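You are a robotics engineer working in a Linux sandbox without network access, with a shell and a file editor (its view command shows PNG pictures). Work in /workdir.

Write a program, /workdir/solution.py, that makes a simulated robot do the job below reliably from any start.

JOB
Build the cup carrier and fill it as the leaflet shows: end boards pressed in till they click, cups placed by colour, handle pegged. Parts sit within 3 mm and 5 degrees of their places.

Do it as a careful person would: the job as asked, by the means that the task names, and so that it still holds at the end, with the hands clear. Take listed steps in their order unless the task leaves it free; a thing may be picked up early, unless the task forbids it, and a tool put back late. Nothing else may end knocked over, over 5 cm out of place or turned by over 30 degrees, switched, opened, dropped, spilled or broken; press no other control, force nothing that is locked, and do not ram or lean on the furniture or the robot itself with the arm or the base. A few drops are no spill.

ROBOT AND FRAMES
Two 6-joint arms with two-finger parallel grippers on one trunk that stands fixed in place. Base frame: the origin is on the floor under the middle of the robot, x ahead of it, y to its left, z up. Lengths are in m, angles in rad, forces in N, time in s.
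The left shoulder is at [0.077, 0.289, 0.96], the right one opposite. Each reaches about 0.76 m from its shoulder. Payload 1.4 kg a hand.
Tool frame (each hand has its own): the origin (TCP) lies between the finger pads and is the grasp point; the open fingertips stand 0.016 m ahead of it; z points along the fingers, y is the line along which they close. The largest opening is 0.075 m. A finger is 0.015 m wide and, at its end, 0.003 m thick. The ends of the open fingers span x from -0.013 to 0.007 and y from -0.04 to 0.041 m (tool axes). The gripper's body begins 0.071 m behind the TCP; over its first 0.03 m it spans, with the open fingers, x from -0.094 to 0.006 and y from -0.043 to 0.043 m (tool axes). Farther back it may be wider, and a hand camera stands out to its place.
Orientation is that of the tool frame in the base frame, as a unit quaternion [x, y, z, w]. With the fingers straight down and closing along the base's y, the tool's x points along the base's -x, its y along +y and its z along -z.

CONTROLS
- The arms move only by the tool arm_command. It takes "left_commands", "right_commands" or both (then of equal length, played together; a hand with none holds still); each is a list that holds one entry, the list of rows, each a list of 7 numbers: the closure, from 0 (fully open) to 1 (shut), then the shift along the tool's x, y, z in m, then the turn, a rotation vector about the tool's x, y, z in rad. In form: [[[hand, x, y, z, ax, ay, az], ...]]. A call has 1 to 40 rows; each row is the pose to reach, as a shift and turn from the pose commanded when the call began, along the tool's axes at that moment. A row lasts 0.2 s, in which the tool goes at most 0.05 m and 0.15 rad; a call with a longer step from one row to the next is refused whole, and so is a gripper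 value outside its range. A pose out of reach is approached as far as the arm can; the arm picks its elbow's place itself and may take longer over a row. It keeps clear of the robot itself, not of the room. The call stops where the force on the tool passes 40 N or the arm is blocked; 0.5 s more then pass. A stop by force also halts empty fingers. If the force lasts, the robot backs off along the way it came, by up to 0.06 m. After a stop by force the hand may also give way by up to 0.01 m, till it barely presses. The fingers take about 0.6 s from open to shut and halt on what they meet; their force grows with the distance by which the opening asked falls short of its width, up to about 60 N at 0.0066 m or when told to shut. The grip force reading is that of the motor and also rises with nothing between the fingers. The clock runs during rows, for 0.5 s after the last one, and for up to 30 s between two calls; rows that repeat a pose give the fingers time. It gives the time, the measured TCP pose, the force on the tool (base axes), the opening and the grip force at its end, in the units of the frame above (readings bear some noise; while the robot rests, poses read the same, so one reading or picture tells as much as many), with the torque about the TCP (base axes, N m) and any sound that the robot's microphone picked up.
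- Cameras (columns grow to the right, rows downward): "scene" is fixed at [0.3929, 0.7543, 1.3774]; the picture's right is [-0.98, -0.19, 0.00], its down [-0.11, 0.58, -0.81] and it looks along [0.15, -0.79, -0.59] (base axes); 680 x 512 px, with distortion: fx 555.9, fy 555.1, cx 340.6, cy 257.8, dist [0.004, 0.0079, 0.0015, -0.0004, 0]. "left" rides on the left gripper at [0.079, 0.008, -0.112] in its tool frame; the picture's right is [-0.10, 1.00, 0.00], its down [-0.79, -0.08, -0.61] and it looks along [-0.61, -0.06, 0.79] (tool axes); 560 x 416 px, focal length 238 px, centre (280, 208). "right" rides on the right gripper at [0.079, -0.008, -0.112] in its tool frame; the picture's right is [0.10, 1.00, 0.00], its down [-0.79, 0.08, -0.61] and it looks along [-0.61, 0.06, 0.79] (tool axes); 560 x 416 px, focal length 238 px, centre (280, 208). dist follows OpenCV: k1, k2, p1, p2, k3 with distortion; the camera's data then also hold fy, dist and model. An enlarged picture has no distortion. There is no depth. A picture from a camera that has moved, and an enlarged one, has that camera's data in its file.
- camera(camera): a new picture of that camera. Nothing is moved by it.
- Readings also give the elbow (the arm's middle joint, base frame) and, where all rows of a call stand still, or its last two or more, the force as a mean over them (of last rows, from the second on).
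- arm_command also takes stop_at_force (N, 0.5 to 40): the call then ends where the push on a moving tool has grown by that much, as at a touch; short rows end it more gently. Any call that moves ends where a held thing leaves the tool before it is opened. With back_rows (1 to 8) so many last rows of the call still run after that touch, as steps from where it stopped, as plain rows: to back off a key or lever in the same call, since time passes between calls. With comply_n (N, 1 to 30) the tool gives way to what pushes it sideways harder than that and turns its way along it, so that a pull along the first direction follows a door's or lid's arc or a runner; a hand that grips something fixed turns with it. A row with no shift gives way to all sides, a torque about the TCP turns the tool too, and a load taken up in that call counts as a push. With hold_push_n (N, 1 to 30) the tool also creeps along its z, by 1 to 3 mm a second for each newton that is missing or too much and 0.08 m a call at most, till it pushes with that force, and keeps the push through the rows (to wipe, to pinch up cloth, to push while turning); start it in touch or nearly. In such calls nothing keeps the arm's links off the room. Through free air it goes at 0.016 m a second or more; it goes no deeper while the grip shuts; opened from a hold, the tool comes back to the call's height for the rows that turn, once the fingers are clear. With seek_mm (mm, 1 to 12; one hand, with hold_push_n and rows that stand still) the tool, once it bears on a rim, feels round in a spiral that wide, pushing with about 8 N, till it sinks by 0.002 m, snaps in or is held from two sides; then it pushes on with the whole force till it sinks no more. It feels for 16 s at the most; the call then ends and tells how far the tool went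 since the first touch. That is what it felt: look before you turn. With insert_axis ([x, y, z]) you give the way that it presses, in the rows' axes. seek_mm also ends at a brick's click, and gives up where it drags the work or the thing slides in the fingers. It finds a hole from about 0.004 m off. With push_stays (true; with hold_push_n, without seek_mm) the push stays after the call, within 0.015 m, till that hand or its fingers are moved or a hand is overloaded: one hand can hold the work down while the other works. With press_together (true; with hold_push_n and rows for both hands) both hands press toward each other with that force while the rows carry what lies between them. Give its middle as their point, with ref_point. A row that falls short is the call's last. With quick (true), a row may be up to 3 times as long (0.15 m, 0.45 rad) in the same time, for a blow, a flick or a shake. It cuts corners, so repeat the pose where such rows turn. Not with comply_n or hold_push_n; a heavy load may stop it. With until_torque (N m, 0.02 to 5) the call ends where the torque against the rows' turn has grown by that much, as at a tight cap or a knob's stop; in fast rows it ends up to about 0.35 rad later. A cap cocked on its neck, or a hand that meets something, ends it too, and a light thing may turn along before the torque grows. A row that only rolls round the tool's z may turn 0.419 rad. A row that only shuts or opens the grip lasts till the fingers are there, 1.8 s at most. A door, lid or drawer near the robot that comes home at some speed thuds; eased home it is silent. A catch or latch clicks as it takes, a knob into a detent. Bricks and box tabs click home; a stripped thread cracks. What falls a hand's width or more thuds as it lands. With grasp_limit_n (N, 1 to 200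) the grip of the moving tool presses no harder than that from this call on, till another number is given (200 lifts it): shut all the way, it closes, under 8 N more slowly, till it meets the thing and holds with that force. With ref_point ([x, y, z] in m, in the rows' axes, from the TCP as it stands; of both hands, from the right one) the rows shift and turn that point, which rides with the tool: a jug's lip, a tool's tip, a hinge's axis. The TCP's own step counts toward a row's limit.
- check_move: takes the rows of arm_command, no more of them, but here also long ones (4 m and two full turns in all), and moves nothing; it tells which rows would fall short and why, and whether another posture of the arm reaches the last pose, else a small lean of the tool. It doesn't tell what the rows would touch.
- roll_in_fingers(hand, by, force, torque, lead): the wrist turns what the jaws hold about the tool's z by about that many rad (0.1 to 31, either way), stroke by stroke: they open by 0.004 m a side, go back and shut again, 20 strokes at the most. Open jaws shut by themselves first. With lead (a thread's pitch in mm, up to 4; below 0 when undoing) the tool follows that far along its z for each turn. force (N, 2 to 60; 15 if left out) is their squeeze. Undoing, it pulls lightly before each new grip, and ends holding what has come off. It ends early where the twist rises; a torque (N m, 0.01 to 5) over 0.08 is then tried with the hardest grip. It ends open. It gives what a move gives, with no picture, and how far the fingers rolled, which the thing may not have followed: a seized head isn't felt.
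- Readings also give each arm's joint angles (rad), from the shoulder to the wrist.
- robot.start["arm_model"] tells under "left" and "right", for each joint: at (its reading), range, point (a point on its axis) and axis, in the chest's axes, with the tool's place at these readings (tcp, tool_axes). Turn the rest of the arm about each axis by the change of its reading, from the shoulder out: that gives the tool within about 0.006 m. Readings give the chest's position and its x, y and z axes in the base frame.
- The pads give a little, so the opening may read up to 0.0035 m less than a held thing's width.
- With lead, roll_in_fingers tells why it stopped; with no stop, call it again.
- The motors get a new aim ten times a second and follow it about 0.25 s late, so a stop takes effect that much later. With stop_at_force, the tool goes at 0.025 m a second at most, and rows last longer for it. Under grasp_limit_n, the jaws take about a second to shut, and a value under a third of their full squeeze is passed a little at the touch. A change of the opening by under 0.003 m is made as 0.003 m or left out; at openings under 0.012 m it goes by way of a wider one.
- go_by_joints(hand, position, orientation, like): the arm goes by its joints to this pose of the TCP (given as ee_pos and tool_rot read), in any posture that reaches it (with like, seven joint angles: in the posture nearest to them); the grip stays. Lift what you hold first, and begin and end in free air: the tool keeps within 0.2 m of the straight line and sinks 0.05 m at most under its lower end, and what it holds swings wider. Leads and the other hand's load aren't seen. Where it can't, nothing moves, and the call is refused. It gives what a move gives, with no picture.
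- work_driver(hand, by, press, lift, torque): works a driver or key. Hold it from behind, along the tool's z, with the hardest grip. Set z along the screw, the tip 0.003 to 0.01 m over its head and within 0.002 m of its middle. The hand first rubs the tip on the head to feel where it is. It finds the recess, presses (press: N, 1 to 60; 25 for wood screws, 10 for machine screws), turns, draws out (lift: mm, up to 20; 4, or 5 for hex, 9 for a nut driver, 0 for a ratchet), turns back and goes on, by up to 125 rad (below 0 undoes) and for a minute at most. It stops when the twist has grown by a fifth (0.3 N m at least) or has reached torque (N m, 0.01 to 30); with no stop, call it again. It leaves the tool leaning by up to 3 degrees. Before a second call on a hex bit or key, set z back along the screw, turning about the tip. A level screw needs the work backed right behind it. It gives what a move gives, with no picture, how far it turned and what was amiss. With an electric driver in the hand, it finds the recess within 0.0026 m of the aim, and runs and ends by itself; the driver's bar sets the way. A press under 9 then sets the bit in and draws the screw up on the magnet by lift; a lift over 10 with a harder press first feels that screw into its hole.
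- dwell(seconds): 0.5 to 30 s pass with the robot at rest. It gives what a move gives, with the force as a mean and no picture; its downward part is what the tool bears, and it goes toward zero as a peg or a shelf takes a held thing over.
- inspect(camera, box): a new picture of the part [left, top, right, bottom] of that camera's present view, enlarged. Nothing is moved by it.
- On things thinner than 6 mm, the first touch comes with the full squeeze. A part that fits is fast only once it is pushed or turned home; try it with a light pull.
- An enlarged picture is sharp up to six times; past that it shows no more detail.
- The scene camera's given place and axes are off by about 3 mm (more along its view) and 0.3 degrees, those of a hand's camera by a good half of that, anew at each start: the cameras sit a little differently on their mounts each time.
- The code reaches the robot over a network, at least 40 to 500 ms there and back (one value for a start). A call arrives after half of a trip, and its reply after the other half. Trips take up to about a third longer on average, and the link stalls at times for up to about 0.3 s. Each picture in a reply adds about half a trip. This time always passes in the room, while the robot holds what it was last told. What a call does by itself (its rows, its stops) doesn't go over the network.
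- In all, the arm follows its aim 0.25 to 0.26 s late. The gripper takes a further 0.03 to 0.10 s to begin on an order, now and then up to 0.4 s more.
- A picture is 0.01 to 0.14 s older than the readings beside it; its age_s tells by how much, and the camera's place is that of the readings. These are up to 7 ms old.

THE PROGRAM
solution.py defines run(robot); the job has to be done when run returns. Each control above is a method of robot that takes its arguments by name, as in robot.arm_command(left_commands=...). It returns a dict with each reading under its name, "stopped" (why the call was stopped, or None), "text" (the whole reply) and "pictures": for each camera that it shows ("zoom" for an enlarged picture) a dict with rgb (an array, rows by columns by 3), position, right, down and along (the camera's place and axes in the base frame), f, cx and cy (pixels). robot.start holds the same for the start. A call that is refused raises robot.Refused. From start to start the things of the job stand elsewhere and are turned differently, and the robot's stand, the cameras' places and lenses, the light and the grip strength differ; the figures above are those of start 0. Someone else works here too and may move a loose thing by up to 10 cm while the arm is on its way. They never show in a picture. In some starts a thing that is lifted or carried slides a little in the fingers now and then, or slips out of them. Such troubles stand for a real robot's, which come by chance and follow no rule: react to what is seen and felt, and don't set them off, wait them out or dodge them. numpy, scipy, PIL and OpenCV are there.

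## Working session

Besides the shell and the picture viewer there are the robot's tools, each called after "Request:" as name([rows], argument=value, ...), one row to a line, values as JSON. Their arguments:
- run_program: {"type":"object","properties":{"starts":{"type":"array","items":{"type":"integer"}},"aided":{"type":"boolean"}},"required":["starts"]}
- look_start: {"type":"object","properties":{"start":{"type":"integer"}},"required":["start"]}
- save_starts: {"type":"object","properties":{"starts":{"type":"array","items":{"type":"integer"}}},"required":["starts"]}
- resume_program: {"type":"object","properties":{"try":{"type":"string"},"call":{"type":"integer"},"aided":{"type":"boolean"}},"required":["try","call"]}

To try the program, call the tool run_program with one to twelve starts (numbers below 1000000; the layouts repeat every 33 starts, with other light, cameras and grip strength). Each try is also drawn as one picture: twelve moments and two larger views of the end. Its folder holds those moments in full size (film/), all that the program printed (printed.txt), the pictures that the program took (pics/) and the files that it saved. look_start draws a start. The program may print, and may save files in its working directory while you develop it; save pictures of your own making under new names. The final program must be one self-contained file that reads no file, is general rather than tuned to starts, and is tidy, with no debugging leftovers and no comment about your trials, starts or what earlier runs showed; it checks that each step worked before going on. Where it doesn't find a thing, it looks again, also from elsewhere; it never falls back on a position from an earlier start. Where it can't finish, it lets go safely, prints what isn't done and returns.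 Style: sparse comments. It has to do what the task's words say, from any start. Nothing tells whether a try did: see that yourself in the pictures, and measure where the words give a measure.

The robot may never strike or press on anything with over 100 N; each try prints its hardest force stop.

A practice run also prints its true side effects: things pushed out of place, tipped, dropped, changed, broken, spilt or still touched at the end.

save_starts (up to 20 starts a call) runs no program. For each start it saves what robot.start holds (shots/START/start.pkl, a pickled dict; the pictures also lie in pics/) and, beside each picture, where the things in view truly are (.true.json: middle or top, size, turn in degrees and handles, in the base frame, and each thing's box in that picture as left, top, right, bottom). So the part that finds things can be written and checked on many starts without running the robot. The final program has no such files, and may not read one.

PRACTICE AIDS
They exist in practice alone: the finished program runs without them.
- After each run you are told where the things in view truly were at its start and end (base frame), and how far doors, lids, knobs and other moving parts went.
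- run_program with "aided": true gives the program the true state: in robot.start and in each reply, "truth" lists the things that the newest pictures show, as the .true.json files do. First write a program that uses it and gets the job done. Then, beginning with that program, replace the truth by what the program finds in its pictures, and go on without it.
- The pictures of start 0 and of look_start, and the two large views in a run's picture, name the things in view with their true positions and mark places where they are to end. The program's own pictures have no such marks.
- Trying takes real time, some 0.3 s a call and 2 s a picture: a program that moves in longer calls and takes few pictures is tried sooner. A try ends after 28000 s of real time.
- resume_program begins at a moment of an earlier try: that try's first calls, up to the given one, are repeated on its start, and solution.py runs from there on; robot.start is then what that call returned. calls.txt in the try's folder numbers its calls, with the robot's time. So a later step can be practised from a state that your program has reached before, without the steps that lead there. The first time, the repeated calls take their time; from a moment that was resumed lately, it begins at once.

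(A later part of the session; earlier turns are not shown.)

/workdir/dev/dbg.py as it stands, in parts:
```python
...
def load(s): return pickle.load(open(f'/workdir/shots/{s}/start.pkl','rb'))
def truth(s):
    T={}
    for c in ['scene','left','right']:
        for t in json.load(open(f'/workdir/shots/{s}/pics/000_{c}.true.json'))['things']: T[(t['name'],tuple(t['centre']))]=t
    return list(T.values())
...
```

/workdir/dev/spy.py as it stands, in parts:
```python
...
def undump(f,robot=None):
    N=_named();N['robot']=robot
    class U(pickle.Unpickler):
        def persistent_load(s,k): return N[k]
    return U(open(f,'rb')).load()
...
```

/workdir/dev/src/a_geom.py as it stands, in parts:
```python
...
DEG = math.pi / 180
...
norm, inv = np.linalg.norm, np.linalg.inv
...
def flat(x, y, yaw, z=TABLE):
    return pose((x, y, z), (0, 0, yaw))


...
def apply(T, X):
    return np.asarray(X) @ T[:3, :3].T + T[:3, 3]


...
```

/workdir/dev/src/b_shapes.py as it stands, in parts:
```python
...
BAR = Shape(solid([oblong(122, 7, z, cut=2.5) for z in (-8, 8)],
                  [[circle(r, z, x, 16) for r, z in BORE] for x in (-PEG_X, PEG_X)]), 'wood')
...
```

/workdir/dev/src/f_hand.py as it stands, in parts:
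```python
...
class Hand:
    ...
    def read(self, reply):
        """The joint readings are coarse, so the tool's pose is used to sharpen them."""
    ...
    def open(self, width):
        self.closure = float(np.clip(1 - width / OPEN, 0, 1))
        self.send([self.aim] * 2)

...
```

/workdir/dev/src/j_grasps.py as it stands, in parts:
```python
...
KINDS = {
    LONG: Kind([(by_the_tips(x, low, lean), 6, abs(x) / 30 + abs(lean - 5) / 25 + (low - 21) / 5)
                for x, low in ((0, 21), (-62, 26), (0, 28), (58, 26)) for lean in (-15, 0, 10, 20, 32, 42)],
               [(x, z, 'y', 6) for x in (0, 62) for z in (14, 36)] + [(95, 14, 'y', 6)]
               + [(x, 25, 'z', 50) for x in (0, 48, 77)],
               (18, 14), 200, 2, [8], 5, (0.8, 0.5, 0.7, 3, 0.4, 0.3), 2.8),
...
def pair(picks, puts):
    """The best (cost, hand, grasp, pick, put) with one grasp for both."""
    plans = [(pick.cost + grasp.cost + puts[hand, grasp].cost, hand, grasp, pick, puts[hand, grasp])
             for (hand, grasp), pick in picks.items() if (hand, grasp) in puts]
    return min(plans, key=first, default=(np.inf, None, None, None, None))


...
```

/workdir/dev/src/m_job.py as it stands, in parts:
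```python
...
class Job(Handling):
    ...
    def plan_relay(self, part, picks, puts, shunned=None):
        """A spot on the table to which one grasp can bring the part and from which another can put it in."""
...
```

```bash
cd /workdir/dev; sed -n 1,600p src/m_job.py | cut -c1-200
```

```text
# ---------------------------------------------------------------- the job

DETOUR = 8
EASY, POOR = 4.5, 11


def unhandiness(places):
    """How badly the carrier stands for the steps to come: it is best near the robot, and crosswise."""
    x, y, askew = places[..., 0, 3], places[..., 1, 3], np.arcsin(np.minimum(abs(places[..., 0, 0]), 1))
    return 40 * np.maximum(x - 0.38, 0) + 20 * abs(y) + 5 * np.maximum(askew - 0.25, 0)


def hooks(bearing, side):
    """Poses, in the bar's axes, of shut fingers behind its end, and how poor a hold each of them has."""
    hull, leans = hull_at(0), (10, 20, 30, 37, 43, 48, 53, 57)
    for heading, lean, roll in itertools.product(range(-45, 46, 15), leans, (0, -50, 50, -70, 70)):
        tool = hanging(0, 0, 0, bearing + heading, lean) @ turn(z=roll * DEG)
        X = apply(tool, hull)
        for bite, behind in ((0.013, 0.015), (0.007, 0.011)):
            tips = X[X[:, 2] < X[:, 2].min() + bite]
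            if norm(tips[:, :2], axis=1).max() < 0.05:
                x, y, _ = tips[np.argmin(side * tips[:, 1])]
                yield (shift(-0.103 - x, side * behind - y, 0.008 - bite - X[:, 2].min()) @ tool,
                       8 * tool[1, 2] ** 2 + abs(roll) / 30 + 400 * (0.013 - bite))


def pushers(X, middle, way):
    """Poses of shut fingers just behind the points X of a part, how far aside each is, and how poorly it pushes."""
    lane = X[abs((X - middle) @ np.cross(EZ, way)) < 0.008]
    rear = lane[lane @ way < (lane @ way).min() + 0.012]
    hull, found = hull_at(0), []
    for heading, lean, roll in itertools.product(range(-120, 121, 20), (0, 15, 30, 45), range(-90, 91, 30)):
        tool = hanging(0, 0, 0, heading, lean) @ turn(z=roll * DEG)
        H = apply(tool, hull)
        tip = H[H[:, 2].argmin()]
        for low in {rear[:, 2].min() + MM, max(rear[:, 2].min() + MM, rear[:, 2].max() - 0.008)}:
            front = max(H[H[:, 2] < tip[2] + rear[:, 2].max() - low] - tip, key=way.dot, default=np.zeros(3))
            spot = middle + way * ((rear - middle) @ way).min() - way * (0.01 + front @ way)
            cost = 150 * norm(front[:2]) + 60 * (low - rear[:, 2].min()) + 2 * (1 - abs(tool[:3, 1] @ way))
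            for aside in np.outer([0, -5 * MM, 5 * MM], np.cross(EZ, way)):
                found.append((pose(np.r_[spot[:2], low] - tip + aside) @ tool, aside, cost + 300 * norm(aside)))
    return map(np.array, zip(*found))


class Job(Handling):
    def __init__(self, robot):
        super().__init__(robot)
        self.steps, self.lost, self.drags, self.shoved = [], [], 0, False
        self.troubles, self.mends, self.rakes = Counter(), Counter(), Counter()

    def begin(self):
        base = Node('base', BASE)
        views = survey(self.hands, base) or survey(self.hands, base)
        if not views:
            raise Failed('the base was not found')
        self.base = loose('base', BASE, base.T)
        stock = Stock(views, self.base)
        self.things, self.stock, self.table = stock.things, stock.all, stock.table
        self.steps = [stock.plates[:3], stock.plates[3:5], stock.plates[5:], stock.cups, [stock.bar], stock.pegs]
        self.cups, self.bar, self.pegs, self.stand = stock.cups, stock.bar, stock.pegs, stock.stand

    def host(self, shape):
        return self.bar if shape is PEG else self.base

    def fitted(self, part):
        return part.chain()[-1] is self.base.parent

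    def leeway(self, part):
        """Under the bar a cup is hard to get at, so it is left alone a little sooner."""
        return KINDS[part.shape].leeway + 0.5 * MM * (part in self.cups and self.fitted(self.bar))

    def vacant(self, shape):
        taken = [n.world()[:3, 3] for n in self.family(self.base) if n.shape is shape]
        host = self.host(shape)
        frame = host.world() if self.fitted(host) else self.base.world() @ PLACES[BAR][0]
        return [T for T in frame @ np.array(PLACES[shape]) if all(norm(T[:3, 3] - p) > 0.015 for p in taken)]

    def picks(self, part):
        for hand in self.hands:
            if hand.load is part:
                return {(hand, hand.grasp): Option(part.world(), None, 0)}
        return reach(self.spaces(part), part.shape, [part.world()])

    def puts(self, part):
        return reach(self.spaces(part), part.shape, self.vacant(part.shape), True)

    def prospects(self, places, parts, picks):
        """For each place of the carrier, what it would cost to fill each seat of these parts."""
        to_base, costs = inv(self.base.world()), []
        around = tree_of(*(apply(to_base, n.dots()) for n in self.family(self.base)))
        for shape in dict.fromkeys(part.shape for part in parts):
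            keys = [(hand, grasp) for hand in self.hands for grasp in KINDS[shape].grasps if grasp.fitting]
            partners = {key: DETOUR for key in keys if shape in RESTS}
            for part, key in itertools.product(parts, keys):
                if part.shape is shape and key in picks[part]:
                    partners[key] = min(partners.get(key, np.inf), picks[part][key].cost)
            costs += [outlook(places, shape, to_base @ T, partners, around) for T in self.vacant(shape)]
        return np.minimum(costs, 30)

    def plan_drag(self, parts, picks):
        """A way to slide the carrier to where the parts go in more easily, if that is worth it."""
        carrier, start, next_up = self.family(self.base), self.base.parent.T, parts
        filled, ahead = any(n in carrier for n in self.cups), parts[0].shape in (LONG, CROSS, END)
        if parts[0] in self.cups and not filled:
            parts = parts + [n for n in (self.bar, *self.pegs) if n in self.things]
            picks = {**picks, **{n: self.picks(n) for n in parts if n not in picks}}

        def hindrance():
            return 20 * (not self.puts(parts[0])) + 20 * (not any(map(self.picks, next_up)))

        def rate(places):
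            return self.prospects(places, parts, picks).sum(0) + ahead * unhandiness(places)

        costs = self.prospects(start[None], parts, picks)[:, 0]
        now = costs.sum() + hindrance()
        easy = costs.max() < 14 and now < EASY * len(parts) and ahead * unhandiness(start) < 4
        if easy or filled and now < costs.sum() + 1 and costs.max() < 20:
            return None
        return self.best_drag(rate, hindrance, now + ahead * unhandiness(start) - 2.5 - 0.15 * len(carrier))

    def plan_way(self, part, lane):
        """A way to slide the carrier clear of a part and of the points that an arm passes on its way there."""
        def rate(places):
            gaps = tree.query(apply_each(places, body), distance_upper_bound=0.03)[0]
            return unhandiness(places) + 1000 * np.maximum(0.025 - gaps.min(1), 0)

        start, tree = self.base.parent.T, tree_of(lane, part.dots())
        body = apply(inv(start), np.vstack([n.dots()[::17] for n in self.family(self.base)]))
        beside = norm(apply(inv(start), part.dots())[:, :2] / BASE.hi[:2], np.inf, axis=1).min() > 1.02
        return self.best_drag(rate, lambda: 0, rate(start[None])[0] - 1) if beside else None

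    def best_drag(self, rate, hindrance, limit):
        """The drag that costs least, if under the limit: by `rate` for a place, and `hindrance` once there."""
        carrier, foot = self.family(self.base), self.base.parent
        handles = [n for n in carrier if n.shape is END] or [n for n in carrier if n.shape is LONG]
        start, outline = foot.T, sparse(BASE.dots, 0.012)
        floor = Floor([n for n in self.things if n not in carrier], self.table)
        least = min(0.012, floor.room(start[None], outline)[0] - 2 * MM)
        yaws = yaw_of(start) + np.arange(-105, 106, 15) * DEG
        places = floor.places([[0.32, -0.12], [0.58, 0.13]], 0.02, yaws, outline, 0.014)
        if not handles or not len(places):
            return None
        moves = np.array([twist(inv(start) @ T) for T in places])
        costs = rate(places) + 4 * norm(moves[:, :2], axis=1) + 0.4 * abs(moves[:, 5])
        grips = [(handle, *key, pick) for handle in handles
                 for key, pick in reach(self.spaces(handle), handle.shape, [handle.world()]).items() if key[1].fitting]
        spaces, best = {hand: self.space(hand, carrier, False) for hand in self.hands}, (limit, None)
        for k in np.argsort(costs):
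            if costs[k] > best[0] - 0.5:
                break
            stations = np.array([between(start, places[k], s) for s in np.linspace(0, 1, 13)])
            if floor.room(stations, outline).min() < least:
                continue
            ways = []
            for handle, hand, grasp, pick in grips:
                tools = stations @ inv(start) @ pick.part @ grasp.T
                joints, cost = awkwardness(hand, np.vstack([tools, [shift(z=HOVER) @ tools[-1]]]))
                ways.append((costs[k] + 0.3 * (cost + pick.cost + grasp.cost), joints,
                             (handle, hand, grasp, pick, stations)))
            for cost, joints, plan in sorted(ways, key=first):
                if cost < best[0] and spaces[plan[1]].passes(joints[::3], hull_at(plan[2].width), 0.012):
                    foot.T = places[k]
                    best = min(best, (cost + hindrance(), plan), key=first)
                    foot.T = start
                    break
        spy('drag', round(limit, 1), round(best[0], 1), best[1] and (tw(start), tw(best[1][-1][-1]), best[1][0].name, best[1][1].name))  #DBG
        return best[1]

    def plan_relay(self, part, picks, puts, shunned=None):
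        """A spot on the table to which one grasp can bring the part and from which another can put it in."""
        if part.shape not in RESTS or not picks or not puts:
            return np.inf, None, None, None, None
        rest = RESTS[part.shape][0][0]
        yaws = np.arange(0, max(RESTS[part.shape][0][2], 1), 20) * DEG
        floor = Floor([n for n in self.things if n is not part], self.table)
        outline = sparse(apply(rest, part.shape.dots), 0.015)
        places = floor.places([[0.22, -0.52], [0.62, 0.53]], 0.03, yaws, outline, 0.025)
        costs = sum(outlook(places, part.shape, rest, {k: o.cost for k, o in ends.items()}) for ends in (picks, puts))
        costs = costs + 3 * norm(places[:, :2, 3] - part.middle()[:2], axis=1)
        if shunned:
            costs[tree_of(shunned.dots()).query(places[:, :3, 3])[0] < 0.17] = np.inf
        spaces, best, tried = self.spaces(part), (np.inf, None, None, None, None), []
        for k in np.argsort(costs):
            if costs[k] > best[0] - 1 or costs[k] == np.inf or len(tried) > 40:
                break
            if all(norm(places[k] - T) > 0.05 for T in tried):
                tried.append(places[k])
                there = reach(spaces, part.shape, [places[k] @ rest], only={*picks, *puts})
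                cost, *plan = pair(picks, there)
                best = min(best, (cost + pair(there, puts)[0], *plan), key=first)
        return best

    def plan_handover(self, giver):
        """A pose in which to hold a part out, and the grasp with which the other hand takes it there."""
        part, taker, puts = giver.load, self.other(giver), self.puts(giver.load)
        kind, hold = KINDS[part.shape], inv(part.world()) @ giver.tool.T
        random, backs = np.random.default_rng(self.troubles.total()), np.array([shift(z=-k * 0.04) for k in range(3)])
        poses = np.tile(np.eye(4), (30000, 1, 1))
        poses[:, :3, :3] = Rotation.from_quat(random.normal(size=(len(poses), 4))).as_matrix()
        poses[:, :3, 3] = random.uniform([0.3, -0.1, 0.88], [0.52, 0.1, 1.05], (len(poses), 3))
        poses = poses @ pose(-part.shape.centre)
        giving, costs = awkwardness(giver, poses[:, None] @ hold @ backs[:2])
        poses, giving, costs = (a[np.argsort(costs)[:2500]] for a in (poses, giving, costs))
        fingers, plans = tree_of(apply(hold, hull_at(giver.grasp.wide))), []
        spins = kind.turns[::len(kind.turns) // 8 or 1]
        for grasp, spin in itertools.product(kind.grasps + kind.odd_grasps[2::16], spins):
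            gap = min(nearest(fingers, apply(spin @ grasp.T @ back, hull_at(grasp.wide))) for back in backs[:2])
            if gap > 0.014:
                taking, total = awkwardness(taker, poses[:, None] @ spin @ grasp.T @ backs)
                total += costs + grasp.cost + tightness(gap - 0.008)
                total += puts[taker, grasp].cost if (taker, grasp) in puts else 2 * DETOUR + 3 * (not grasp.fitting)
                plans += [(total[k], giving[k], grasp, spin, taking[k]) for k in np.argsort(total)[:25]]
        near, clear = self.space(taker, [part], False), self.space(giver, shy=False)
        for cost, joints, grasp, spin, taking in sorted(plans, key=first)[:1500]:
            hull, load = hull_at(grasp.wide), np.vstack([hull_at(giver.grasp.wide), apply(inv(hold), part.shape.dots)])
            near.other, near.shyness = tree_of(*(n.dots() for n in giver.ghost(joints[0]))), 0
            if (cost < np.inf and near.apart(taking[-1], hull) > 0.029 and clear.gap(joints[0], load) > 0.025
                    and min(near.gap(q, hull) for q in taking) > 0.013):
                spy('handover', round(cost, 1), tw(grasp.T), joints[0], taking[0])  #DBG
                return joints[0], grasp, spin, taking[-1]
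        return None

    def plan_rake(self, bar):
        """A stroke of shut fingers that swings one end of a far bar toward the robot."""
        if bar is not self.bar or bar.world()[2, 2] < 0.999 or bar.middle()[2] > TABLE + 0.01:
            return None
        floor, outline = Floor([n for n in self.things if n is not bar], self.table), sparse(BAR.dots, 0.01)
        spaces, hull, best = self.spaces(bar), hull_at(0), (np.inf, None)
        for space, T, angle in itertools.product(spaces, alike(BAR, [bar.world()]), (15, 28, 42)):
            hand = space.hand
            shoulder = apply(inv(T), hand.limbs[0].T[:3, 3])
            side = -np.sign(shoulder[1])
            swings = [T @ shift(x=0.05) @ turn(z=side * a * DEG) @ shift(x=-0.05) for a in np.linspace(0, angle, 5)]
            if floor.room(np.array(swings[1:]), outline).min() < 0.006:
                continue
            after = min([12] + [o.cost + key[1].cost for key, o in reach(spaces, BAR, swings[-1:]).items()])
            after += 25 * norm(apply(swings[-1], [-0.1, 0, 0]) - hand.limbs[0].T[:3, 3])
            for tool, cost in hooks(math.atan2(-shoulder[1], -0.1 - shoulder[0]) / DEG, side):
                tools = [pose((S @ tool)[:3, 3], (T @ tool)[:3, :3]) for S in swings]
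                away = shift(*(side * 0.012 * swings[-1][:3, 1])) @ tools[-1]
                stroke = np.array([shift(z=HOVER) @ tools[0], *tools, away, shift(z=HOVER) @ away])
                joints, strain = awkwardness(hand, stroke)
                if cost + strain + after < best[0] and min(space.gap(q, hull, 0) for q in joints) > 0.008:
                    best = cost + strain + after, (hand, joints, swings[-1])
        spy('rake', round(best[0], 1), best[1] and (tw(bar.world()), tw(best[1][2]), best[1][0].name, best[1][1][1]))  #DBG
< truncated lines 246-312 >
...lf.hand_over(hand, *plan)
        elif anyhow:
            self.put_aside(hand)
            raise Upset(f'the {part.name} had to be put aside', part)

    def any_hold(self, part):
        """The best (cost, hand, grasp, pick) by which a part can be taken at all."""
        kind = KINDS[part.shape]
        for grasps, without in ((kind.grasps, [part]), (kind.close_grasps, [part]), (kind.odd_grasps, [])):
            if picks := reach(self.spaces(*without), part.shape, [part.world()], grasps=grasps):
                return min(((key[1].cost + pick.cost, *key, pick) for key, pick in picks.items()), key=first)
        return np.inf, None, None, None

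    def plan_push(self, part, way, far):
        """The best (cost, hand, joints) with which shut fingers push a part so far along a level way.

        They may come down beside that way, clear of a neighbour, and then feel their way along that."""
        tools, asides, costs = pushers(part.dots(), part.middle(), way)
        steps = [HOVER * EZ, 0 * EZ, *np.outer(np.linspace(0, far + 0.01, 5), way), far * way, far * way + HOVER * EZ]
        steps, plans, hull = np.array([pose(step) for step in steps]), [], hull_at(0)
        for space, shy in zip(self.spaces(part), self.spaces()):
            joints, strain = awkwardness(space.hand, steps @ tools[:, None])
            tips = apply_each(tools, hull[hull[:, 2] > -0.02][::9])
            strain[shy.things.query(tips, distance_upper_bound=5 * MM)[0].min(1) < 5 * MM] = np.inf
            for k in np.argsort(costs + strain)[:min(60, np.isfinite(strain).sum())]:
                if min(shy.gap(q, hull, 0) for q in joints[k, :2]) > 4.5 * MM:
                    gap = min(space.gap(q, hull, 0) for q in joints[k])
                    joints[k, 2:-2] = space.hand.joints_for(pose(-1.4 * asides[k]) @ steps[2:-2] @ tools[k])[0]
                    plans.append((costs[k] + strain[k] + tightness(gap), space.hand, joints[k]))
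        return min(plans, key=first, default=(np.inf, None, None))

    def shove_block(self, peg):
        """Pushes the peg block a little way off a peg that lies against it, once at most; tells whether it did."""
        block, far = self.stand, 0.028
        if self.shoved or block not in self.things or peg.shape is not PEG or stands_in(peg, block):
            return False
        spot = apply(inv(block.world()), peg.middle())
        gaps = (abs(spot) - STAND.hi)[:2]
        way = -np.sign(spot[gaps.argmax()]) * block.world()[:3, gaps.argmax()]
        floor = Floor([n for n in self.things if n not in (block, *self.pegs)], self.table)
        there = pose(far * way) @ block.world()
        if gaps.max() < 0.03 and floor.room(there[None], sparse(STAND.dots, 0.01))[0] > 0.005:
            cost, hand, joints = self.plan_push(block, way, far)
            spy('shove', cost, way)  #DBG
            if cost < np.inf:
                self.shoved = True
                self.sweep(block, hand, joints, there)
        return self.shoved

    def plan_nudge(self, part, limit):
        """A push that takes a loose part to where the cost of taking it is under the limit."""
        others, X, foot = [n for n in self.things if n is not part], part.dots(), part.parent
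        relief, tree, start, best = Relief(others), tree_of(*(n.dots() for n in others)), foot.T, (limit, None)
        neighbour = min(others, key=lambda n: norm(n.dots() - part.middle(), axis=1).min())
        along = yaw_of((neighbour if part.shape is PEG else part).world())
        for angle, far in itertools.product(range(0, 360, 15 if part.shape is PEG else 45), (0.035, 0.07)):
            way = turn(z=along + angle * DEG)[:3, 0]
            moved = X + np.linspace(0, far, 8)[:, None, None] * way
            sunk, middle = (relief.under(moved) < -3 * MM).mean(1), (part.middle() + far * way)[:2]
            if sunk.max() > sunk[0] + (0.12 if part.shape is PEG else 0.015) or self.table.depth(middle) < 0.05:
                continue
            cost, hand, joints = self.plan_push(part, way, far)
            cost = 0.3 * cost + 15 * far + 30 * max(norm(abs(middle) - [0.06, 0.3]) - 0.5, 0)
            if cost < best[0]:
                foot.T = pose(far * way) @ start
                cost += min(self.any_hold(part)[0], 30 - 300 * np.minimum(tree.query(moved[-1])[0], 0.04).mean())
                spy('nudge', angle, far, round(cost, 1), hand.name)  #DBG
                best = min(best, (cost, (hand, joints, part.world())), key=first)
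                foot.T = start
        return best[1]

    def blocker(self, part):
        """A peg, or else the carrier, that keeps a part from being taken or raked, and the points the arm passes."""
        things, pegs = self.things, [n for n in self.pegs if n in self.things and not self.fitted(n) and n is not part]
        try:
            for node in sorted(pegs, key=lambda n: norm(n.middle() - part.middle())) + [self.base]:
                self.things = [n for n in self.things if n not in self.family(node)]
                cost, hand, _, pick = self.any_hold(part)
                if way := (hand, pick.joints) if cost < POOR else self.plan_rake(part):
                    return node, np.vstack([n.dots() for q in way[1] for n in way[0].ghost(q)])
            return None, None
        finally:
            self.things = things

    def clear_way(self, part):
        """Moves what keeps the hands from a part; tells whether there was such a thing."""
        node, lane = self.blocker(part)
        if node is self.base and self.drags < 3 and (plan := self.plan_way(part, lane)):
            self.shift_carrier(plan)
            return True
        if node in self.pegs:
            self.count('a peg lies in the way')
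            _, hand, grasp, pick, put = self.plan_relay(node, self.picks(node), self.puts(node), part)
            if hand:
                self.take(node, hand, grasp, pick)
                self.set_down(hand, put)
                return True
        return False

    def rake(self, part):
        """Tells whether a stroke was made; strokes that get the bar nowhere are given up for the time being."""
        stand = round(100 * norm(part.middle()[:2])), sum(map(len, self.left()))
        self.rakes[stand] += 1
        if plan := self.rakes[stand] < 5 and self.plan_rake(part):
            self.sweep(part, *plan)
        return bool(plan)

    def fetch(self, parts):
        """Where the parts lie badly, one is raked nearer, given room, pushed into the open or taken anyhow."""
        holds = {part: self.any_hold(part) for part in parts}
        part = min(holds, key=lambda p: holds[p][0])
        cost, hand, grasp, pick = holds[part]
        spy('SALVAGE', part.name, cost, hand and (hand.name, tw(grasp.T), pick.gap, pick.cost))  #DBG
        if self.rake(part) or cost > POOR and self.clear_way(part):
            return
        cost += 4 * self.missed[part]
        if cost > POOR and self.family(part) == [part] and (plan := self.plan_nudge(part, cost)):
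            if self.count(f'the {part.name} lies badly') < 3 or not self.shove_block(part):
                self.sweep(part, *plan)
        elif hand:
            self.take(part, hand, grasp, pick)
        elif not self.shove_block(part):
            raise Failed(f'the {part.name} is out of reach')

    def beyond_reach(self, part):
        keys = dict.fromkeys(itertools.product(self.hands, KINDS[part.shape].grasps), 0)
        return outlook(part.parent.T[None], part.shape, part.T, keys)[0] == np.inf

    def choose(self, picks, puts):
        """The part to go on with, the plan for it, and whether that leads straight to its seat."""
        plans = {part: pair(picks[part], puts[part]) for part in picks}
        part = min(plans, key=lambda p: plans[p][0] + 5 * (p.shape.hue == 'white'))
        best = part, plans[part], True
        for p in picks if plans[part][0] > 11 else ():
            relay = self.plan_relay(p, picks[p], puts[p])
            if relay[0] + 1 < best[1][0]:
                best = p, relay, False
        return best

    def advance(self, parts):
        """Does the next thing that brings one of these parts nearer to its seat."""
        held = [hand.load for hand in self.hands if hand.load]
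        if not any(part in self.things for part in parts):
            self.find_again(parts[0])
        parts = [part for part in parts if part in self.things]
        urgent = held or [part for part in parts if part in self.fallen]
        bar_is_loose = self.bar in self.things and self.family(self.bar) == [self.bar]
        if not urgent and bar_is_loose and self.beyond_reach(self.bar) and self.rake(self.bar):
            return None
        picks = {part: self.picks(part) for part in urgent or parts}
        if not any(picks.values()):
            return self.fetch(picks)
        if not urgent and self.drags < 4 and (plan := self.plan_drag(parts, picks)):
            return self.shift_carrier(plan)
        puts = {part: self.puts(part) for part in picks}
        part, (_, hand, grasp, pick, put), direct = self.choose(picks, puts)
        if hand is None or part not in parts:
            if held:
                return self.renew_hold(next(iter(picks[part]))[0])
            if not puts[part] and not urgent:
                raise Failed(f'the place of the {part.name} is out of reach')
            return self.fetch(picks)
        spy('PLAN', part.name, hand.name, direct, round(_, 1), tw(grasp.T), pick.gap, put.gap, put.joints[0])  #DBG
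        host = self.host(part.shape)
        seat = seated(inv(host.world()) @ put.part, host, KINDS[part.shape].play)
        if not held:
            self.take(part, hand, grasp, pick)
        if direct:
            self.put(hand, put, seat)
            if part in self.cups and all(map(self.fitted, self.cups)):
                self.touch_up()
        else:
            self.set_down(hand, put)

    def recover(self, upset):
        """Notes what is lost; where the same trouble keeps coming, the hands make a fresh start."""
        goes = self.count(str(upset))
        if upset.lost and goes >= upset.patience:
            self.lost.append(upset.lost)
        for hand in self.hands:
            if hand.load in self.lost:
                self.empty(hand)
            elif goes > 1 and not hand.load:
                self.park(hand)
        for hand in self.hands:
            if hand.load and goes in (2, 4) and not self.lost and not isinstance(upset, Slid):
                self.renew_hold(hand, goes > 2)

    def left(self):
        return [[part for part in step if not self.fitted(part)] for step in self.steps]

    def proceed(self):
        """Does one more thing; tells whether that was the last."""
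        while self.lost:
            self.find_again(self.lost[0])
            self.lost = [n for n in self.lost if n is not self.lost[0]]
        proud = [n for n in self.family(self.base)[1:] if -(misfit(n) @ KINDS[n.shape].way).mean() > 2.5 * MM]
        if not any(hand.load for hand in self.hands) and self.mend(proud):
            return False
        if parts := next(filter(None, self.left()), None):
            self.advance(parts)
        else:
            self.touch_up()
        return not parts

    def work(self):
        upset = None
        for _ in range(130):
            checkpoint(self)  #DBG
            try:
                if upset:
                    upset, last = None, upset
                    self.recover(last)
                if self.proceed():
                    return
            except Upset as trouble:
                print(trouble)
                spy('UPSET', trouble)  #DBG
                upset = trouble
        raise Failed('it takes too many goes')

    def put_aside(self, hand):
        """Lays what a hand still holds on a free spot of the table, as low as it can, and lets go."""
        others = [n for n in self.things if n is not hand.load]
        floor, space, plans = Floor(others, self.table), self.space(hand, shy=False), []
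        X, hull = apply(inv(hand.tool.T), hand.load.dots()), hull_at(hand.grasp.wide)
        tilts = [hanging(0, 0, 0, heading, lean) @ turn(z=roll * DEG) for heading, lean, roll
                 in itertools.product(range(-90, 91, 30), (0, 25, 50, 70), range(-90, 91, 45))]
        for bonus, tilt in [(5, pose(r=hand.tool.T[:3, :3]))] + [(0, tilt) for tilt in tilts]:
            low = min(apply(tilt, X)[:, 2].min(), apply(tilt, hull)[:, 2].min() - 6 * MM)
            outline = sparse(apply(tilt, X), 0.02)
            places = floor.places([[0.25, -0.5], [0.6, 0.5]], 0.04, [0], outline, 0.025)
            tools = places @ shift(z=-low) @ tilt
            joints, cost = awkwardness(hand, np.stack([tools, shift(z=HOVER) @ tools], 1))
            cost += 100 * (apply(tilt, X)[:, 2].mean() - low) - 80 * floor.room(places, outline) - bonus
            plans += [(cost[k], joints[k], tools[k]) for k in np.argsort(cost)[:3] if cost[k] < np.inf]
        with contextlib.suppress(Upset):
            self.park(self.other(hand))
        for _, joints, tool in sorted(plans, key=first)[:30]:
            if space.gap(joints[0], hull, 0) > 0.01 and self.try_travel(hand, joints[1]):
                break
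        else:
            tool = shift(z=-Relief(others).under(apply(hand.tool.T, np.vstack([X, hull]))).min()) @ hand.tool.T
        hand.slide(tool, 0.2)
        self.empty(hand)

    def finish(self, reviewed):
        """Leaves the hands empty and clear, and says what isn't done."""
        for hand, tidy in itertools.product(self.hands, (self.put_aside, self.empty, self.park)):
            try:
                if hand.load or tidy == self.park:
                    tidy(hand)
            except (Failed, hand.robot.Refused) as trouble:
                print(trouble)
        missing = [part for parts in self.left() for part in parts]
        put_in = [part for parts in self.steps for part in parts if part not in missing]
        faults = {'not put in': [part.name for part in missing] if self.steps else ['everything'],
                  'not clicked in': [n.name for n in put_in if n.shape is END and n not in self.clicked],
                  'off its place': [f'{n.name} by {off_by(n) / MM:.1f} mm' for n in put_in if off_by(n) > 3 * MM]}
        for fault, names in faults.items():
            if names:
                print(f'{fault}:', ', '.join(names))
        if not any(faults.values()):
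            print('the carrier is built, filled and pegged' if reviewed else 'the last check is not done')

    def empty(self, hand):
        set_free(hand.load)
        self.let_go(hand, min(OPEN, hand.grasp.width + 0.02))


def run(robot):
    job = Job(robot)
    try:
        job.begin()
        job.work()
    except Exception as trouble:
        spy(__import__('traceback').format_exc())  #DBG
        print('giving up:', trouble)
        job.finish(False)
    else:
        job.finish(True)
```

```bash
cd /workdir/dev; ls t12[0-8].py; sed -n 1,40p t127.py | cut -c1-180; sed -n 1,30p off2.py | cut -c1-160; ls /workdir/runs/046_start151/ck*.pkl | tr '\n' ' ' | sed 's#/workdir/runs/046_start151/##g'
```

```text
t120.py
t121.py
t122.py
t123.py
t124.py
t125.py
t126.py
t127.py
t128.py
from dbg import *
import dbg
dbg.spy=lambda *a:0
rng=np.random.default_rng(0)
def go(f,err=0,g=None):
    job,views,sights,subject,guesses=undump(f)
    if err: subject.parent.T=subject.parent.T@subject.T@shift(x=err)@inv(subject.T)
    if err and subject.parent.seat is not None: subject.parent.seat=subject.parent.T
    try: job.match(views,sights,subject,g or guesses)
    except Upset as u: return None
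    held=[h for h in job.hands if h.load is subject]
    return inv(held[0].tool.T)@subject.world() if held else subject.world() if subject.shape is BAR else inv(subject.parent.seat)@subject.parent.T
for r in sorted(glob.glob('../runs/04[35]_*'))[int(sys.argv[1])::2]:
    L=open(r+'/log.txt').read().splitlines()
    a=[int(l.split()[0]) for l in L if 'PLAN handle bar' in l];res=[];pegs=[];nh=0
    for f in sorted(glob.glob(r+'/look*.pkl')):
        if int(f[-8:-4])<a[0]-30: continue
        job,views,sights,subject,guesses=undump(f);held=any(h.load is subject for h in job.hands)
        if subject.shape is BAR and (subject.parent.name=='foot' or held and (nh:=nh+1)<2):
            e=rng.uniform(.015,.09)*rng.choice([-1,1]);A,B=go(f),go(f,e)
            res.append(f"{'h' if held else 'f'}{e*1e3:.0f}>"+('upset' if A is None or B is None else f'{tw(inv(A)@B)[0]:.0f}'))
        if subject.shape is PEG and not held and subject.parent.parent is job.bar:
            A,B=go(f),go(f,g=PART_WAY_IN);pegs.append(f'{tw(A)[2]}/{tw(B)[2]}')
    print(r[8:],*res,'|',*pegs,flush=True)
from off import *
VERB=len(sys.argv)>2
if not VERB: spy=lambda *a:None;import dbg;dbg.spy=spy
class Dry(Job):
    def go(s,hand,q):
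        s.make_room(hand,[q]);p=s.way_to(hand,q)
        if p is None: s.park(s.other(hand));p=s.way_to(hand,q)
        if p is None: s.out+='(noway)'
        hand.q=hand.goal=q;hand.refresh()
    def park(s,h): h.q=h.goal=backward(h.side,stance(h,PARKED))[0];h.refresh()
    def take(s,part,hand,grasp,pick):
        hand.width=grasp.wide;s.go(hand,pick.joints[-1]);s.c=pick.cost+grasp.cost;part.T=inv(part.parent.world())@hand.tool.T@inv(grasp.T);s.hold(part,hand,gras
    def touch_up(s): return {}
    def put(s,hand,o,seat):
        s.go(hand,o.joints[-1]);p=hand.load;host=s.host(p.shape);p.parent=seat;s.drags=0;p.T=np.eye(4);hand.load=None
        s.out+=f' {p.name}{hand.name[0]}{s.c+o.cost:.0f}'
    def set_down(s,hand,o):
        s.go(hand,o.joints[-1]);p=hand.load;rest=RESTS[p.shape][0][0]
        p.parent=Node('foot',T=flat(*o.part[:2,3],yaw_of(o.part) if p.shape is not PEG else math.atan2(*o.part[1::-1,2])),play=LOOSE);p.T=rest;hand.load=None
        s.out+=f' ~{p.name}{hand.name[0]}{s.c+o.cost:.0f}'
    def drag(s,handle,hand,grasp,pick,st):
        s.go(hand,pick.joints[-1]);hand.q=hand.joints_for(shift(z=HOVER)@st[-1]@inv(st[0])@pick.part@grasp.T)[0];hand.refresh()
        s.base.parent.T=st[-1];s.out+=f' [{st[-1][0,3]:.2f},{st[-1][1,3]:.2f},{wrap(yaw_of(st[-1])/DEG-90,180)+90:.0f}]'
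    def hand_over(s,giver,joints,grasp,spin,start):
        part,taker=giver.load,s.other(giver);s.park(taker);s.go(giver,joints);taker.width=grasp.wide
        if s.way_to(taker,start) is None: s.out+='(noway-taker)'
        taker.q=taker.goal=taker.joints_for(part.world()@spin@grasp.T)[0];taker.refresh();part.T=part.T@spin;s.hold(part,taker,grasp);taker.width=grasp.width
        giver.load=None;giver.width=giver.grasp.wide;giver.q=giver.joints_for(giver.tool.T@shift(z=-HOVER))[0];giver.refresh()
        if s.way_to(giver,backward(giver.side,stance(giver,PARKED))[0]) is None: s.out+='(noway-giver)'
        s.park(giver);s.out+=' HANDOVER'
ck0032.pkl ck0040.pkl ck0072.pkl ck0089.pkl ck0098.pkl ck0131.pkl ck0166.pkl ck0201.pkl ck0221.pkl ck0259.pkl ck0274.pkl ck0318.pkl ck0362.pkl ck0382.pkl ck0422.pkl ck0492.pkl ck0631.pkl ck0634.pkl ck0666.pkl ck0698.pkl ck0818.pkl ck0862.pkl ck0884.pkl ck0966.pkl ck0970.pkl ck0981.pkl ck1038.pkl ck1073.pkl ck1116.pkl ck1197.pkl 
```

```bash
cd /workdir/dev; sed -n 1,40p dbg.py | cut -c1-200; sed -n 1,30p build.py | cut -c1-200
```

```text
import glob,pickle,json,sys,time
for f in sorted(glob.glob('/workdir/dev/src/*.py')): exec(compile(open(f).read(),f,'exec'),globals())
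exec(open("/workdir/dev/spy.py").read())
np.set_printoptions(precision=4,suppress=True,linewidth=190)
def load(s): return pickle.load(open(f'/workdir/shots/{s}/start.pkl','rb'))
def truth(s):
    T={}
    for c in ['scene','left','right']:
        for t in json.load(open(f'/workdir/shots/{s}/pics/000_{c}.true.json'))['things']: T[(t['name'],tuple(t['centre']))]=t
    return list(T.values())
def tnodes(tr):
    N={}
    g=lambda n:[t for t in tr if t['name']==n]
    t=g('carrier base')[0];N['base']=Node('base',BASE,flat(*t['centre'][:2],t['yaw']*DEG))
    L=g('long slat');C=g('cross slat')
    pts=np.array([t['centre'][:2] for t in sorted(L+C,key=lambda t:t['centre'][1])]);d=unit(pts[-1]-pts[0]);yaw=math.atan2(d[1],d[0])-math.pi/2
    c=pts.mean(0)+d*.036
    N['rack']=Node('rack',RACK,flat(*c,yaw))
    for i,s in enumerate([LONG]*3+[CROSS]*2+[END]*2): N[f'p{i}']=Node(f'p{i}',s,shift(0,(i-3)*.036,.006),N['rack'])
    t=g('handle bar')[0];N['bar']=Node('bar',BAR,flat(*t['centre'][:2],t['yaw']*DEG,.738))
    for i,t in enumerate(g('tall tea cup')): N[f'c{i}']=Node(f'c{i}',CUPS['white'],flat(*t['centre'][:2],0))
    return N
def grid(ims,cols,f='/workdir/dev/v/a.png'):
    h=max(i.shape[0] for i in ims);w=max(i.shape[1] for i in ims)
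    ims=[np.pad(i,((0,h-i.shape[0]),(0,w-i.shape[1]),(0,0))) for i in ims]
    while len(ims)%cols: ims.append(ims[0]*0)
    cv2.imwrite(f,np.vstack([np.hstack(ims[i:i+cols]) for i in range(0,len(ims),cols)])[...,::-1])
import glob,sys
src=[open(f).read().strip('\n') for f in sorted(glob.glob('/workdir/dev/src/*.py'))]
text='\n\n\n'.join(src)+'\n'
if 'final' in sys.argv:
    text=''.join(l for l in text.splitlines(True) if '#DBG' not in l)
else:
    r=[a for a in sys.argv[1:] if a.endswith('.pkl')]
    text+=f'\nRESUME={r[0] if r else None!r}\n'+open('/workdir/dev/spy.py').read()+open('/workdir/dev/live.py').read()+''.join(open(a).read() for a in sys.argv[1:] if a.endswith('.py'))
compile(text,'solution.py','exec')
open('/workdir/solution.py','w').write(text);print(len(text.splitlines()),'lines')
```

```bash
cd /workdir/dev; cat live.py | cut -c1-200 | head -60; grep -n "def undump" -A 14 spy.py | cut -c1-200
```

```text
np.set_printoptions(legacy='1.25',precision=4,suppress=True,linewidth=200)
class Proxy:
    is_robot=True;truth=[]
    def __init__(s,r): s.r,s.start,s.Refused,s.n,s.t=r,r.start,r.Refused,0,0
    def __getattr__(s,k):
        def f(**a):
            s.n+=1;out=getattr(s.r,k)(**a);s.t=out.get('time_s',s.t);s.truth=(s.truth+[out['truth']])[-2:] if 'truth' in out and k in('camera','inspect') else s.truth;return out
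        return f
def spy(*a):
    with open('log.txt','a') as f: print(f'{PX.n} {PX.t:.0f}s',*a,file=f)
def spy_reply(hand,reply):
    t=[l for l in reply['text'].splitlines() if not l.startswith(('left_','right_','time_s','chest','left joints','right joints'))]
    if t: spy('   reply',hand.name,' | '.join(t)[:260])
def spy_look(job,views,*a):
    for v in views: v.tones={}
    dump((job,views,*a),f'look{PX.n:04d}.pkl')
def spy_fit(job,views,fit,subject):
    with open('truth.pkl','ab') as f: pickle.dump(dict(n=PX.n,truth=PX.truth[-len(views):],subject=job.things.index(subject),held=[job.things.index(h.load) for h in job.hands if h.load],est=[(n.name,n
    ims=[draw(v,None,None,1,fit) for v in views];h=max(i.shape[0] for i in ims)
    cv2.imwrite(f'look{PX.n:04d}.jpg',np.hstack([np.pad(i,((0,h-i.shape[0]),(0,0),(0,0))) for i in ims])[...,::-1])
def checkpoint(job): spy('checkpoint');dump((job,PX.n),f'ck{PX.n:04d}.pkl')
def spy_move(h,before,drag,pace,free):
    with open('moves.pkl','ab') as f: pickle.dump(dict(n=PX.n,side=h.side,q0=before,q=h.q,goal=h.goal,drag=drag,sag=h.sag.copy(),push=h.push,pace=pace,free=free,load=h.load and h.load.name,force=h.for
_run=run
def run(robot):
    global PX
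    PX=Proxy(robot);t=time.time()
    try:
        if RESUME:
            job,PX.n=undump(RESUME,PX);upgrade(job);Job.__init__=lambda s,r:s.__dict__.update(job.__dict__);Job.begin=lambda s:None;_run(PX)
        else: _run(PX)
    except Exception as e:
        import traceback;spy(traceback.format_exc());print('EXC',repr(e))
    spy('end',round(time.time()-t),round(time.process_time()))
def spy_views(views,family,known):
    cv2.imwrite(f'look{PX.n:04d}.jpg',draw(views[-1],family,family+known,1)[...,::-1])
    for v in views: v.tones={}
    dump((views,family,known),f'find{PX.n:04d}.pkl')
19:def undump(f,robot=None):
20-    N=_named();N['robot']=robot
21-    class U(pickle.Unpickler):
22-        def persistent_load(s,k): return N[k]
23-    return U(open(f,'rb')).load()
24-def draw(view,nodes,hiders,sc=2,fit=None,gain=.7):
25-    im=cv2.resize((255*(view.rgb/255.)**gain).astype(np.uint8),None,fx=sc,fy=sc,interpolation=cv2.INTER_CUBIC)
26-    for o in ([o for o in fit.lines if o.view is view] if fit else [Outline(view,n,hiders,7) for n in nodes]):
27-        if not len(o.X):continue
28-        uv=o.locate()
29-        if not fit:o.aim()
30-        for i,(u,a,s) in enumerate(zip(uv,o.along,o.span)):
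31-            col=(0,255,255) if not fit else (0,255,0) if o.hold[i]>.4 else (255,0,255)
32-            p,q=[tuple(np.round(((u+k*a*s*.15+.5)*sc-.5)*16).astype(int)) for k in (-1,1)]
33-            cv2.line(im,p,q,col,1,cv2.LINE_AA,4)
```

```bash
cd /workdir/dev; cat > t130.py <<'E'
from dbg import *
import dbg
dbg.spy=lambda *a:0
for r in sorted(glob.glob('../runs/04[036]_*'))[int(sys.argv[1])::2]:
    L=open(r+'/log.txt').read().splitlines()
    a=[l for l in L if 'PLAN handle bar' in l]
    if not any(' True ' in l and ('[-108.8' in l or '[-111' in l or '[-113' in l or '[-114' in l) for l in a): continue
    n=int(a[0].split()[0])
    try: job,_=undump(f'{r}/ck{n:04d}.pkl')
    except Exception as e: print(r,'nock');continue
    job.__class__=Job
    picks,puts=job.picks(job.bar),job.puts(job.bar)
    G=KINDS[BAR].grasps
    f=lambda d:{h.name[0]+str(G.index(g)):round(float(o.cost),1) for (h,g),o in d.items() if G.index(g)<6}
    print(r[8:],'picks',f(picks),'puts',f(puts))
    good={k:o for k,o in puts.items() if G.index(k[1])<2}
    print('    direct',round(pair(picks,puts)[0],1),'direct good',round(pair(picks,good)[0],1),'relay good',round(job.plan_relay(job.bar,picks,good)[0],1),flush=True)
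E
export OMP_NUM_THREADS=1; (python t130.py 0 > v/o0.txt 2>&1 & python t130.py 1 > v/o1.txt 2>&1; wait); cat v/o0.txt v/o1.txt
```

```text
040_start110 picks {'r2': 2.9, 'r3': 0.9, 'r4': 1.5, 'r5': 2.4} puts {'l0': 6.0, 'l1': 6.0, 'r2': 5.7, 'r3': 4.7, 'r4': 4.8}
    direct 6.2 direct good inf relay good 8.8
040_start116 picks {'r0': 3.2, 'r1': 3.4, 'r2': 3.1, 'r3': 3.0} puts {'l0': 6.1, 'r2': 4.0, 'r3': 4.0, 'r4': 4.2}
    direct 7.7 direct good inf relay good 11.3
040_start121 picks {'l0': 1.1, 'l1': 2.7, 'l2': 5.2, 'l3': 3.3} puts {'l2': 6.1, 'l3': 4.6, 'l4': 3.9, 'r0': 5.7, 'r1': 4.5}
    direct 8.5 direct good inf relay good 7.7
043_start122 picks {'r0': 2.6, 'r1': 1.2, 'r2': 1.5, 'r3': 2.8} puts {'l2': 4.0, 'l3': 4.7, 'l4': 5.6, 'r0': 6.9, 'r2': 6.2}
    direct 9.0 direct good 9.5 relay good 9.2
046_start151 picks {'l1': 2.7} puts {'r3': 6.2, 'r4': 5.1}
    direct inf direct good inf relay good inf
040_start115 picks {'r3': 4.5, 'r4': 1.4, 'r5': 1.9} puts {'l0': 6.2, 'l1': 6.2, 'r2': 4.2, 'r3': 4.5, 'r4': 5.3}
    direct 6.7 direct good inf relay good 8.7
043_start127 picks {'r4': 1.8, 'r5': 1.0} puts {'l2': 5.1, 'l3': 5.7, 'l4': 7.0, 'r0': 5.4, 'r1': 5.5, 'r2': 4.8, 'r3': 5.4, 'r4': 6.0}
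    direct 7.7 direct good inf relay good 7.1
043_start130 picks {'r4': 2.6, 'r5': 1.1} puts {'l0': 6.3, 'r2': 4.3, 'r3': 4.4, 'r4': 4.9}
    direct 7.5 direct good inf relay good 8.1
046_start150 picks {'r0': 1.3, 'r2': 4.6} puts {'l4': 4.8}
    direct inf direct good inf relay good inf
046_start154 picks {'l0': 1.0, 'l1': 2.7, 'l2': 5.3, 'l3': 3.4} puts {'l3': 6.3, 'l4': 5.6, 'r0': 5.3, 'r1': 4.4}
    direct 10.3 direct good inf relay good 7.6
046_start156 picks {'r0': 1.3} puts {'l0': 5.0, 'l1': 5.2, 'r3': 5.0, 'r4': 4.0}
    direct inf direct good inf relay good 7.9
046_start158 picks {'r2': 1.2, 'r3': 0.9, 'r4': 1.1, 'r5': 1.9} puts {'l0': 6.2, 'l1': 6.1, 'l2': 6.0, 'l3': 6.6, 'r2': 4.4, 'r3': 4.9, 'r4': 5.7}
    direct 6.4 direct good inf relay good 9.7
```

```bash
cd /workdir/dev; cat > t131.py <<'E'
from dbg import *
def recs(r):
    f=open(r+'/truth.pkl','rb')
    while True:
        try: yield pickle.load(f)
        except EOFError: return
r,lo,hi=sys.argv[1],int(sys.argv[2]),int(sys.argv[3])
for d in recs(r):
    if lo<=d['n']<=hi:
        tr={}
        for v in d['truth']:
            for t in v: tr[t['name'],tuple(t['centre'])]=t
        tr=list(tr.values())
        b=[t for t in tr if t['name']=='carrier base'];h=[t for t in tr if t['name']=='handle bar']
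        if not b or not h: continue
        B=flat(*b[0]['centre'][:2],b[0]['yaw']*DEG)
        p=apply(inv(B),np.array(h[0]['centre']))*1e3
        est={e[0]:e for e in d['est']}
        print(d['n'],'base',b[0]['centre'],b[0]['yaw'],'bar in base',p.round(1),{k:v for k,v in h[0].items() if k not in('name','centre','box')})
E
python t131.py ../runs/046_start151 897 966 | cut -c1-220
```

```text
899 base [0.516, -0.075, 0.737] 143.0 bar in base [241.6   1.7 130. ] {'size': [0.244, 0.014, 0.016], 'yaw': -37.0, 'tilt': 0, 'foot_top_z': [0.851, 0.869]}
902 base [0.516, -0.075, 0.737] 143.0 bar in base [221.    7.5 131. ] {'size': [0.244, 0.014, 0.016], 'yaw': -36.0, 'tilt': 1, 'foot_top_z': [0.852, 0.871]}
907 base [0.521, -0.078, 0.737] 143.0 bar in base [218.8   7.1 129. ] {'size': [0.244, 0.014, 0.016], 'yaw': -37.0, 'tilt': 3, 'foot_top_z': [0.845, 0.873]}
910 base [0.521, -0.079, 0.737] 143.0 bar in base [222.8   5.1 134. ] {'size': [0.244, 0.014, 0.016], 'yaw': -36.0, 'tilt': 1, 'foot_top_z': [0.855, 0.873]}
916 base [0.522, -0.079, 0.737] 143.0 bar in base [218.8   7.1 129. ] {'size': [0.244, 0.014, 0.016], 'yaw': -37.0, 'tilt': 2, 'foot_top_z': [0.847, 0.87]}
919 base [0.522, -0.079, 0.737] 143.0 bar in base [223.    6.5 134. ] {'size': [0.244, 0.014, 0.016], 'yaw': -37.0, 'tilt': 1, 'foot_top_z': [0.855, 0.873]}
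923 base [0.528, -0.084, 0.737] 143.0 bar in base [219.8   4.1 133. ] {'size': [0.244, 0.014, 0.016], 'yaw': -36.0, 'tilt': 1, 'foot_top_z': [0.853, 0.872]}
926 base [0.528, -0.084, 0.737] 143.0 bar in base [226.6   6.7 132. ] {'size': [0.244, 0.014, 0.016], 'yaw': -37.0, 'tilt': 0, 'foot_top_z': [0.854, 0.87]}
932 base [0.528, -0.084, 0.737] 143.0 bar in base [219.2   4.9 135. ] {'size': [0.244, 0.014, 0.016], 'yaw': -36.0, 'tilt': 1, 'foot_top_z': [0.856, 0.874]}
935 base [0.528, -0.084, 0.737] 143.0 bar in base [228.6   5.7 135. ] {'size': [0.244, 0.014, 0.016], 'yaw': -36.0, 'tilt': 1, 'foot_top_z': [0.854, 0.876]}
940 base [0.528, -0.084, 0.737] 143.0 bar in base [218.4   4.3 137. ] {'size': [0.244, 0.014, 0.016], 'yaw': -36.0, 'tilt': 2, 'foot_top_z': [0.855, 0.878]}
943 base [0.528, -0.084, 0.737] 143.0 bar in base [225.8   6.1 136. ] {'size': [0.244, 0.014, 0.016], 'yaw': -37.0, 'tilt': 2, 'foot_top_z': [0.855, 0.878]}
949 base [0.529, -0.084, 0.737] 143.0 bar in base [219.2   4.9 134. ] {'size': [0.244, 0.014, 0.016], 'yaw': -36.0, 'tilt': 1, 'foot_top_z': [0.854, 0.873]}
952 base [0.529, -0.084, 0.737] 143.0 bar in base [226.8   8.1 135. ] {'size': [0.244, 0.014, 0.016], 'yaw': -37.0, 'tilt': 2, 'foot_top_z': [0.854, 0.876]}
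958 base [0.529, -0.084, 0.737] 143.0 bar in base [218.8   2.1 132. ] {'size': [0.244, 0.014, 0.016], 'yaw': -36.0, 'tilt': 1, 'foot_top_z': [0.853, 0.871]}
961 base [0.529, -0.084, 0.737] 143.0 bar in base [228.    6.5 136. ] {'size': [0.244, 0.014, 0.016], 'yaw': -37.0, 'tilt': 1, 'foot_top_z': [0.855, 0.877]}
965 base [0.53, -0.085, 0.737] 143.0 bar in base [219.2   4.9 134. ] {'size': [0.244, 0.014, 0.016], 'yaw': -36.0, 'tilt': 2, 'foot_top_z': [0.853, 0.875]}
```

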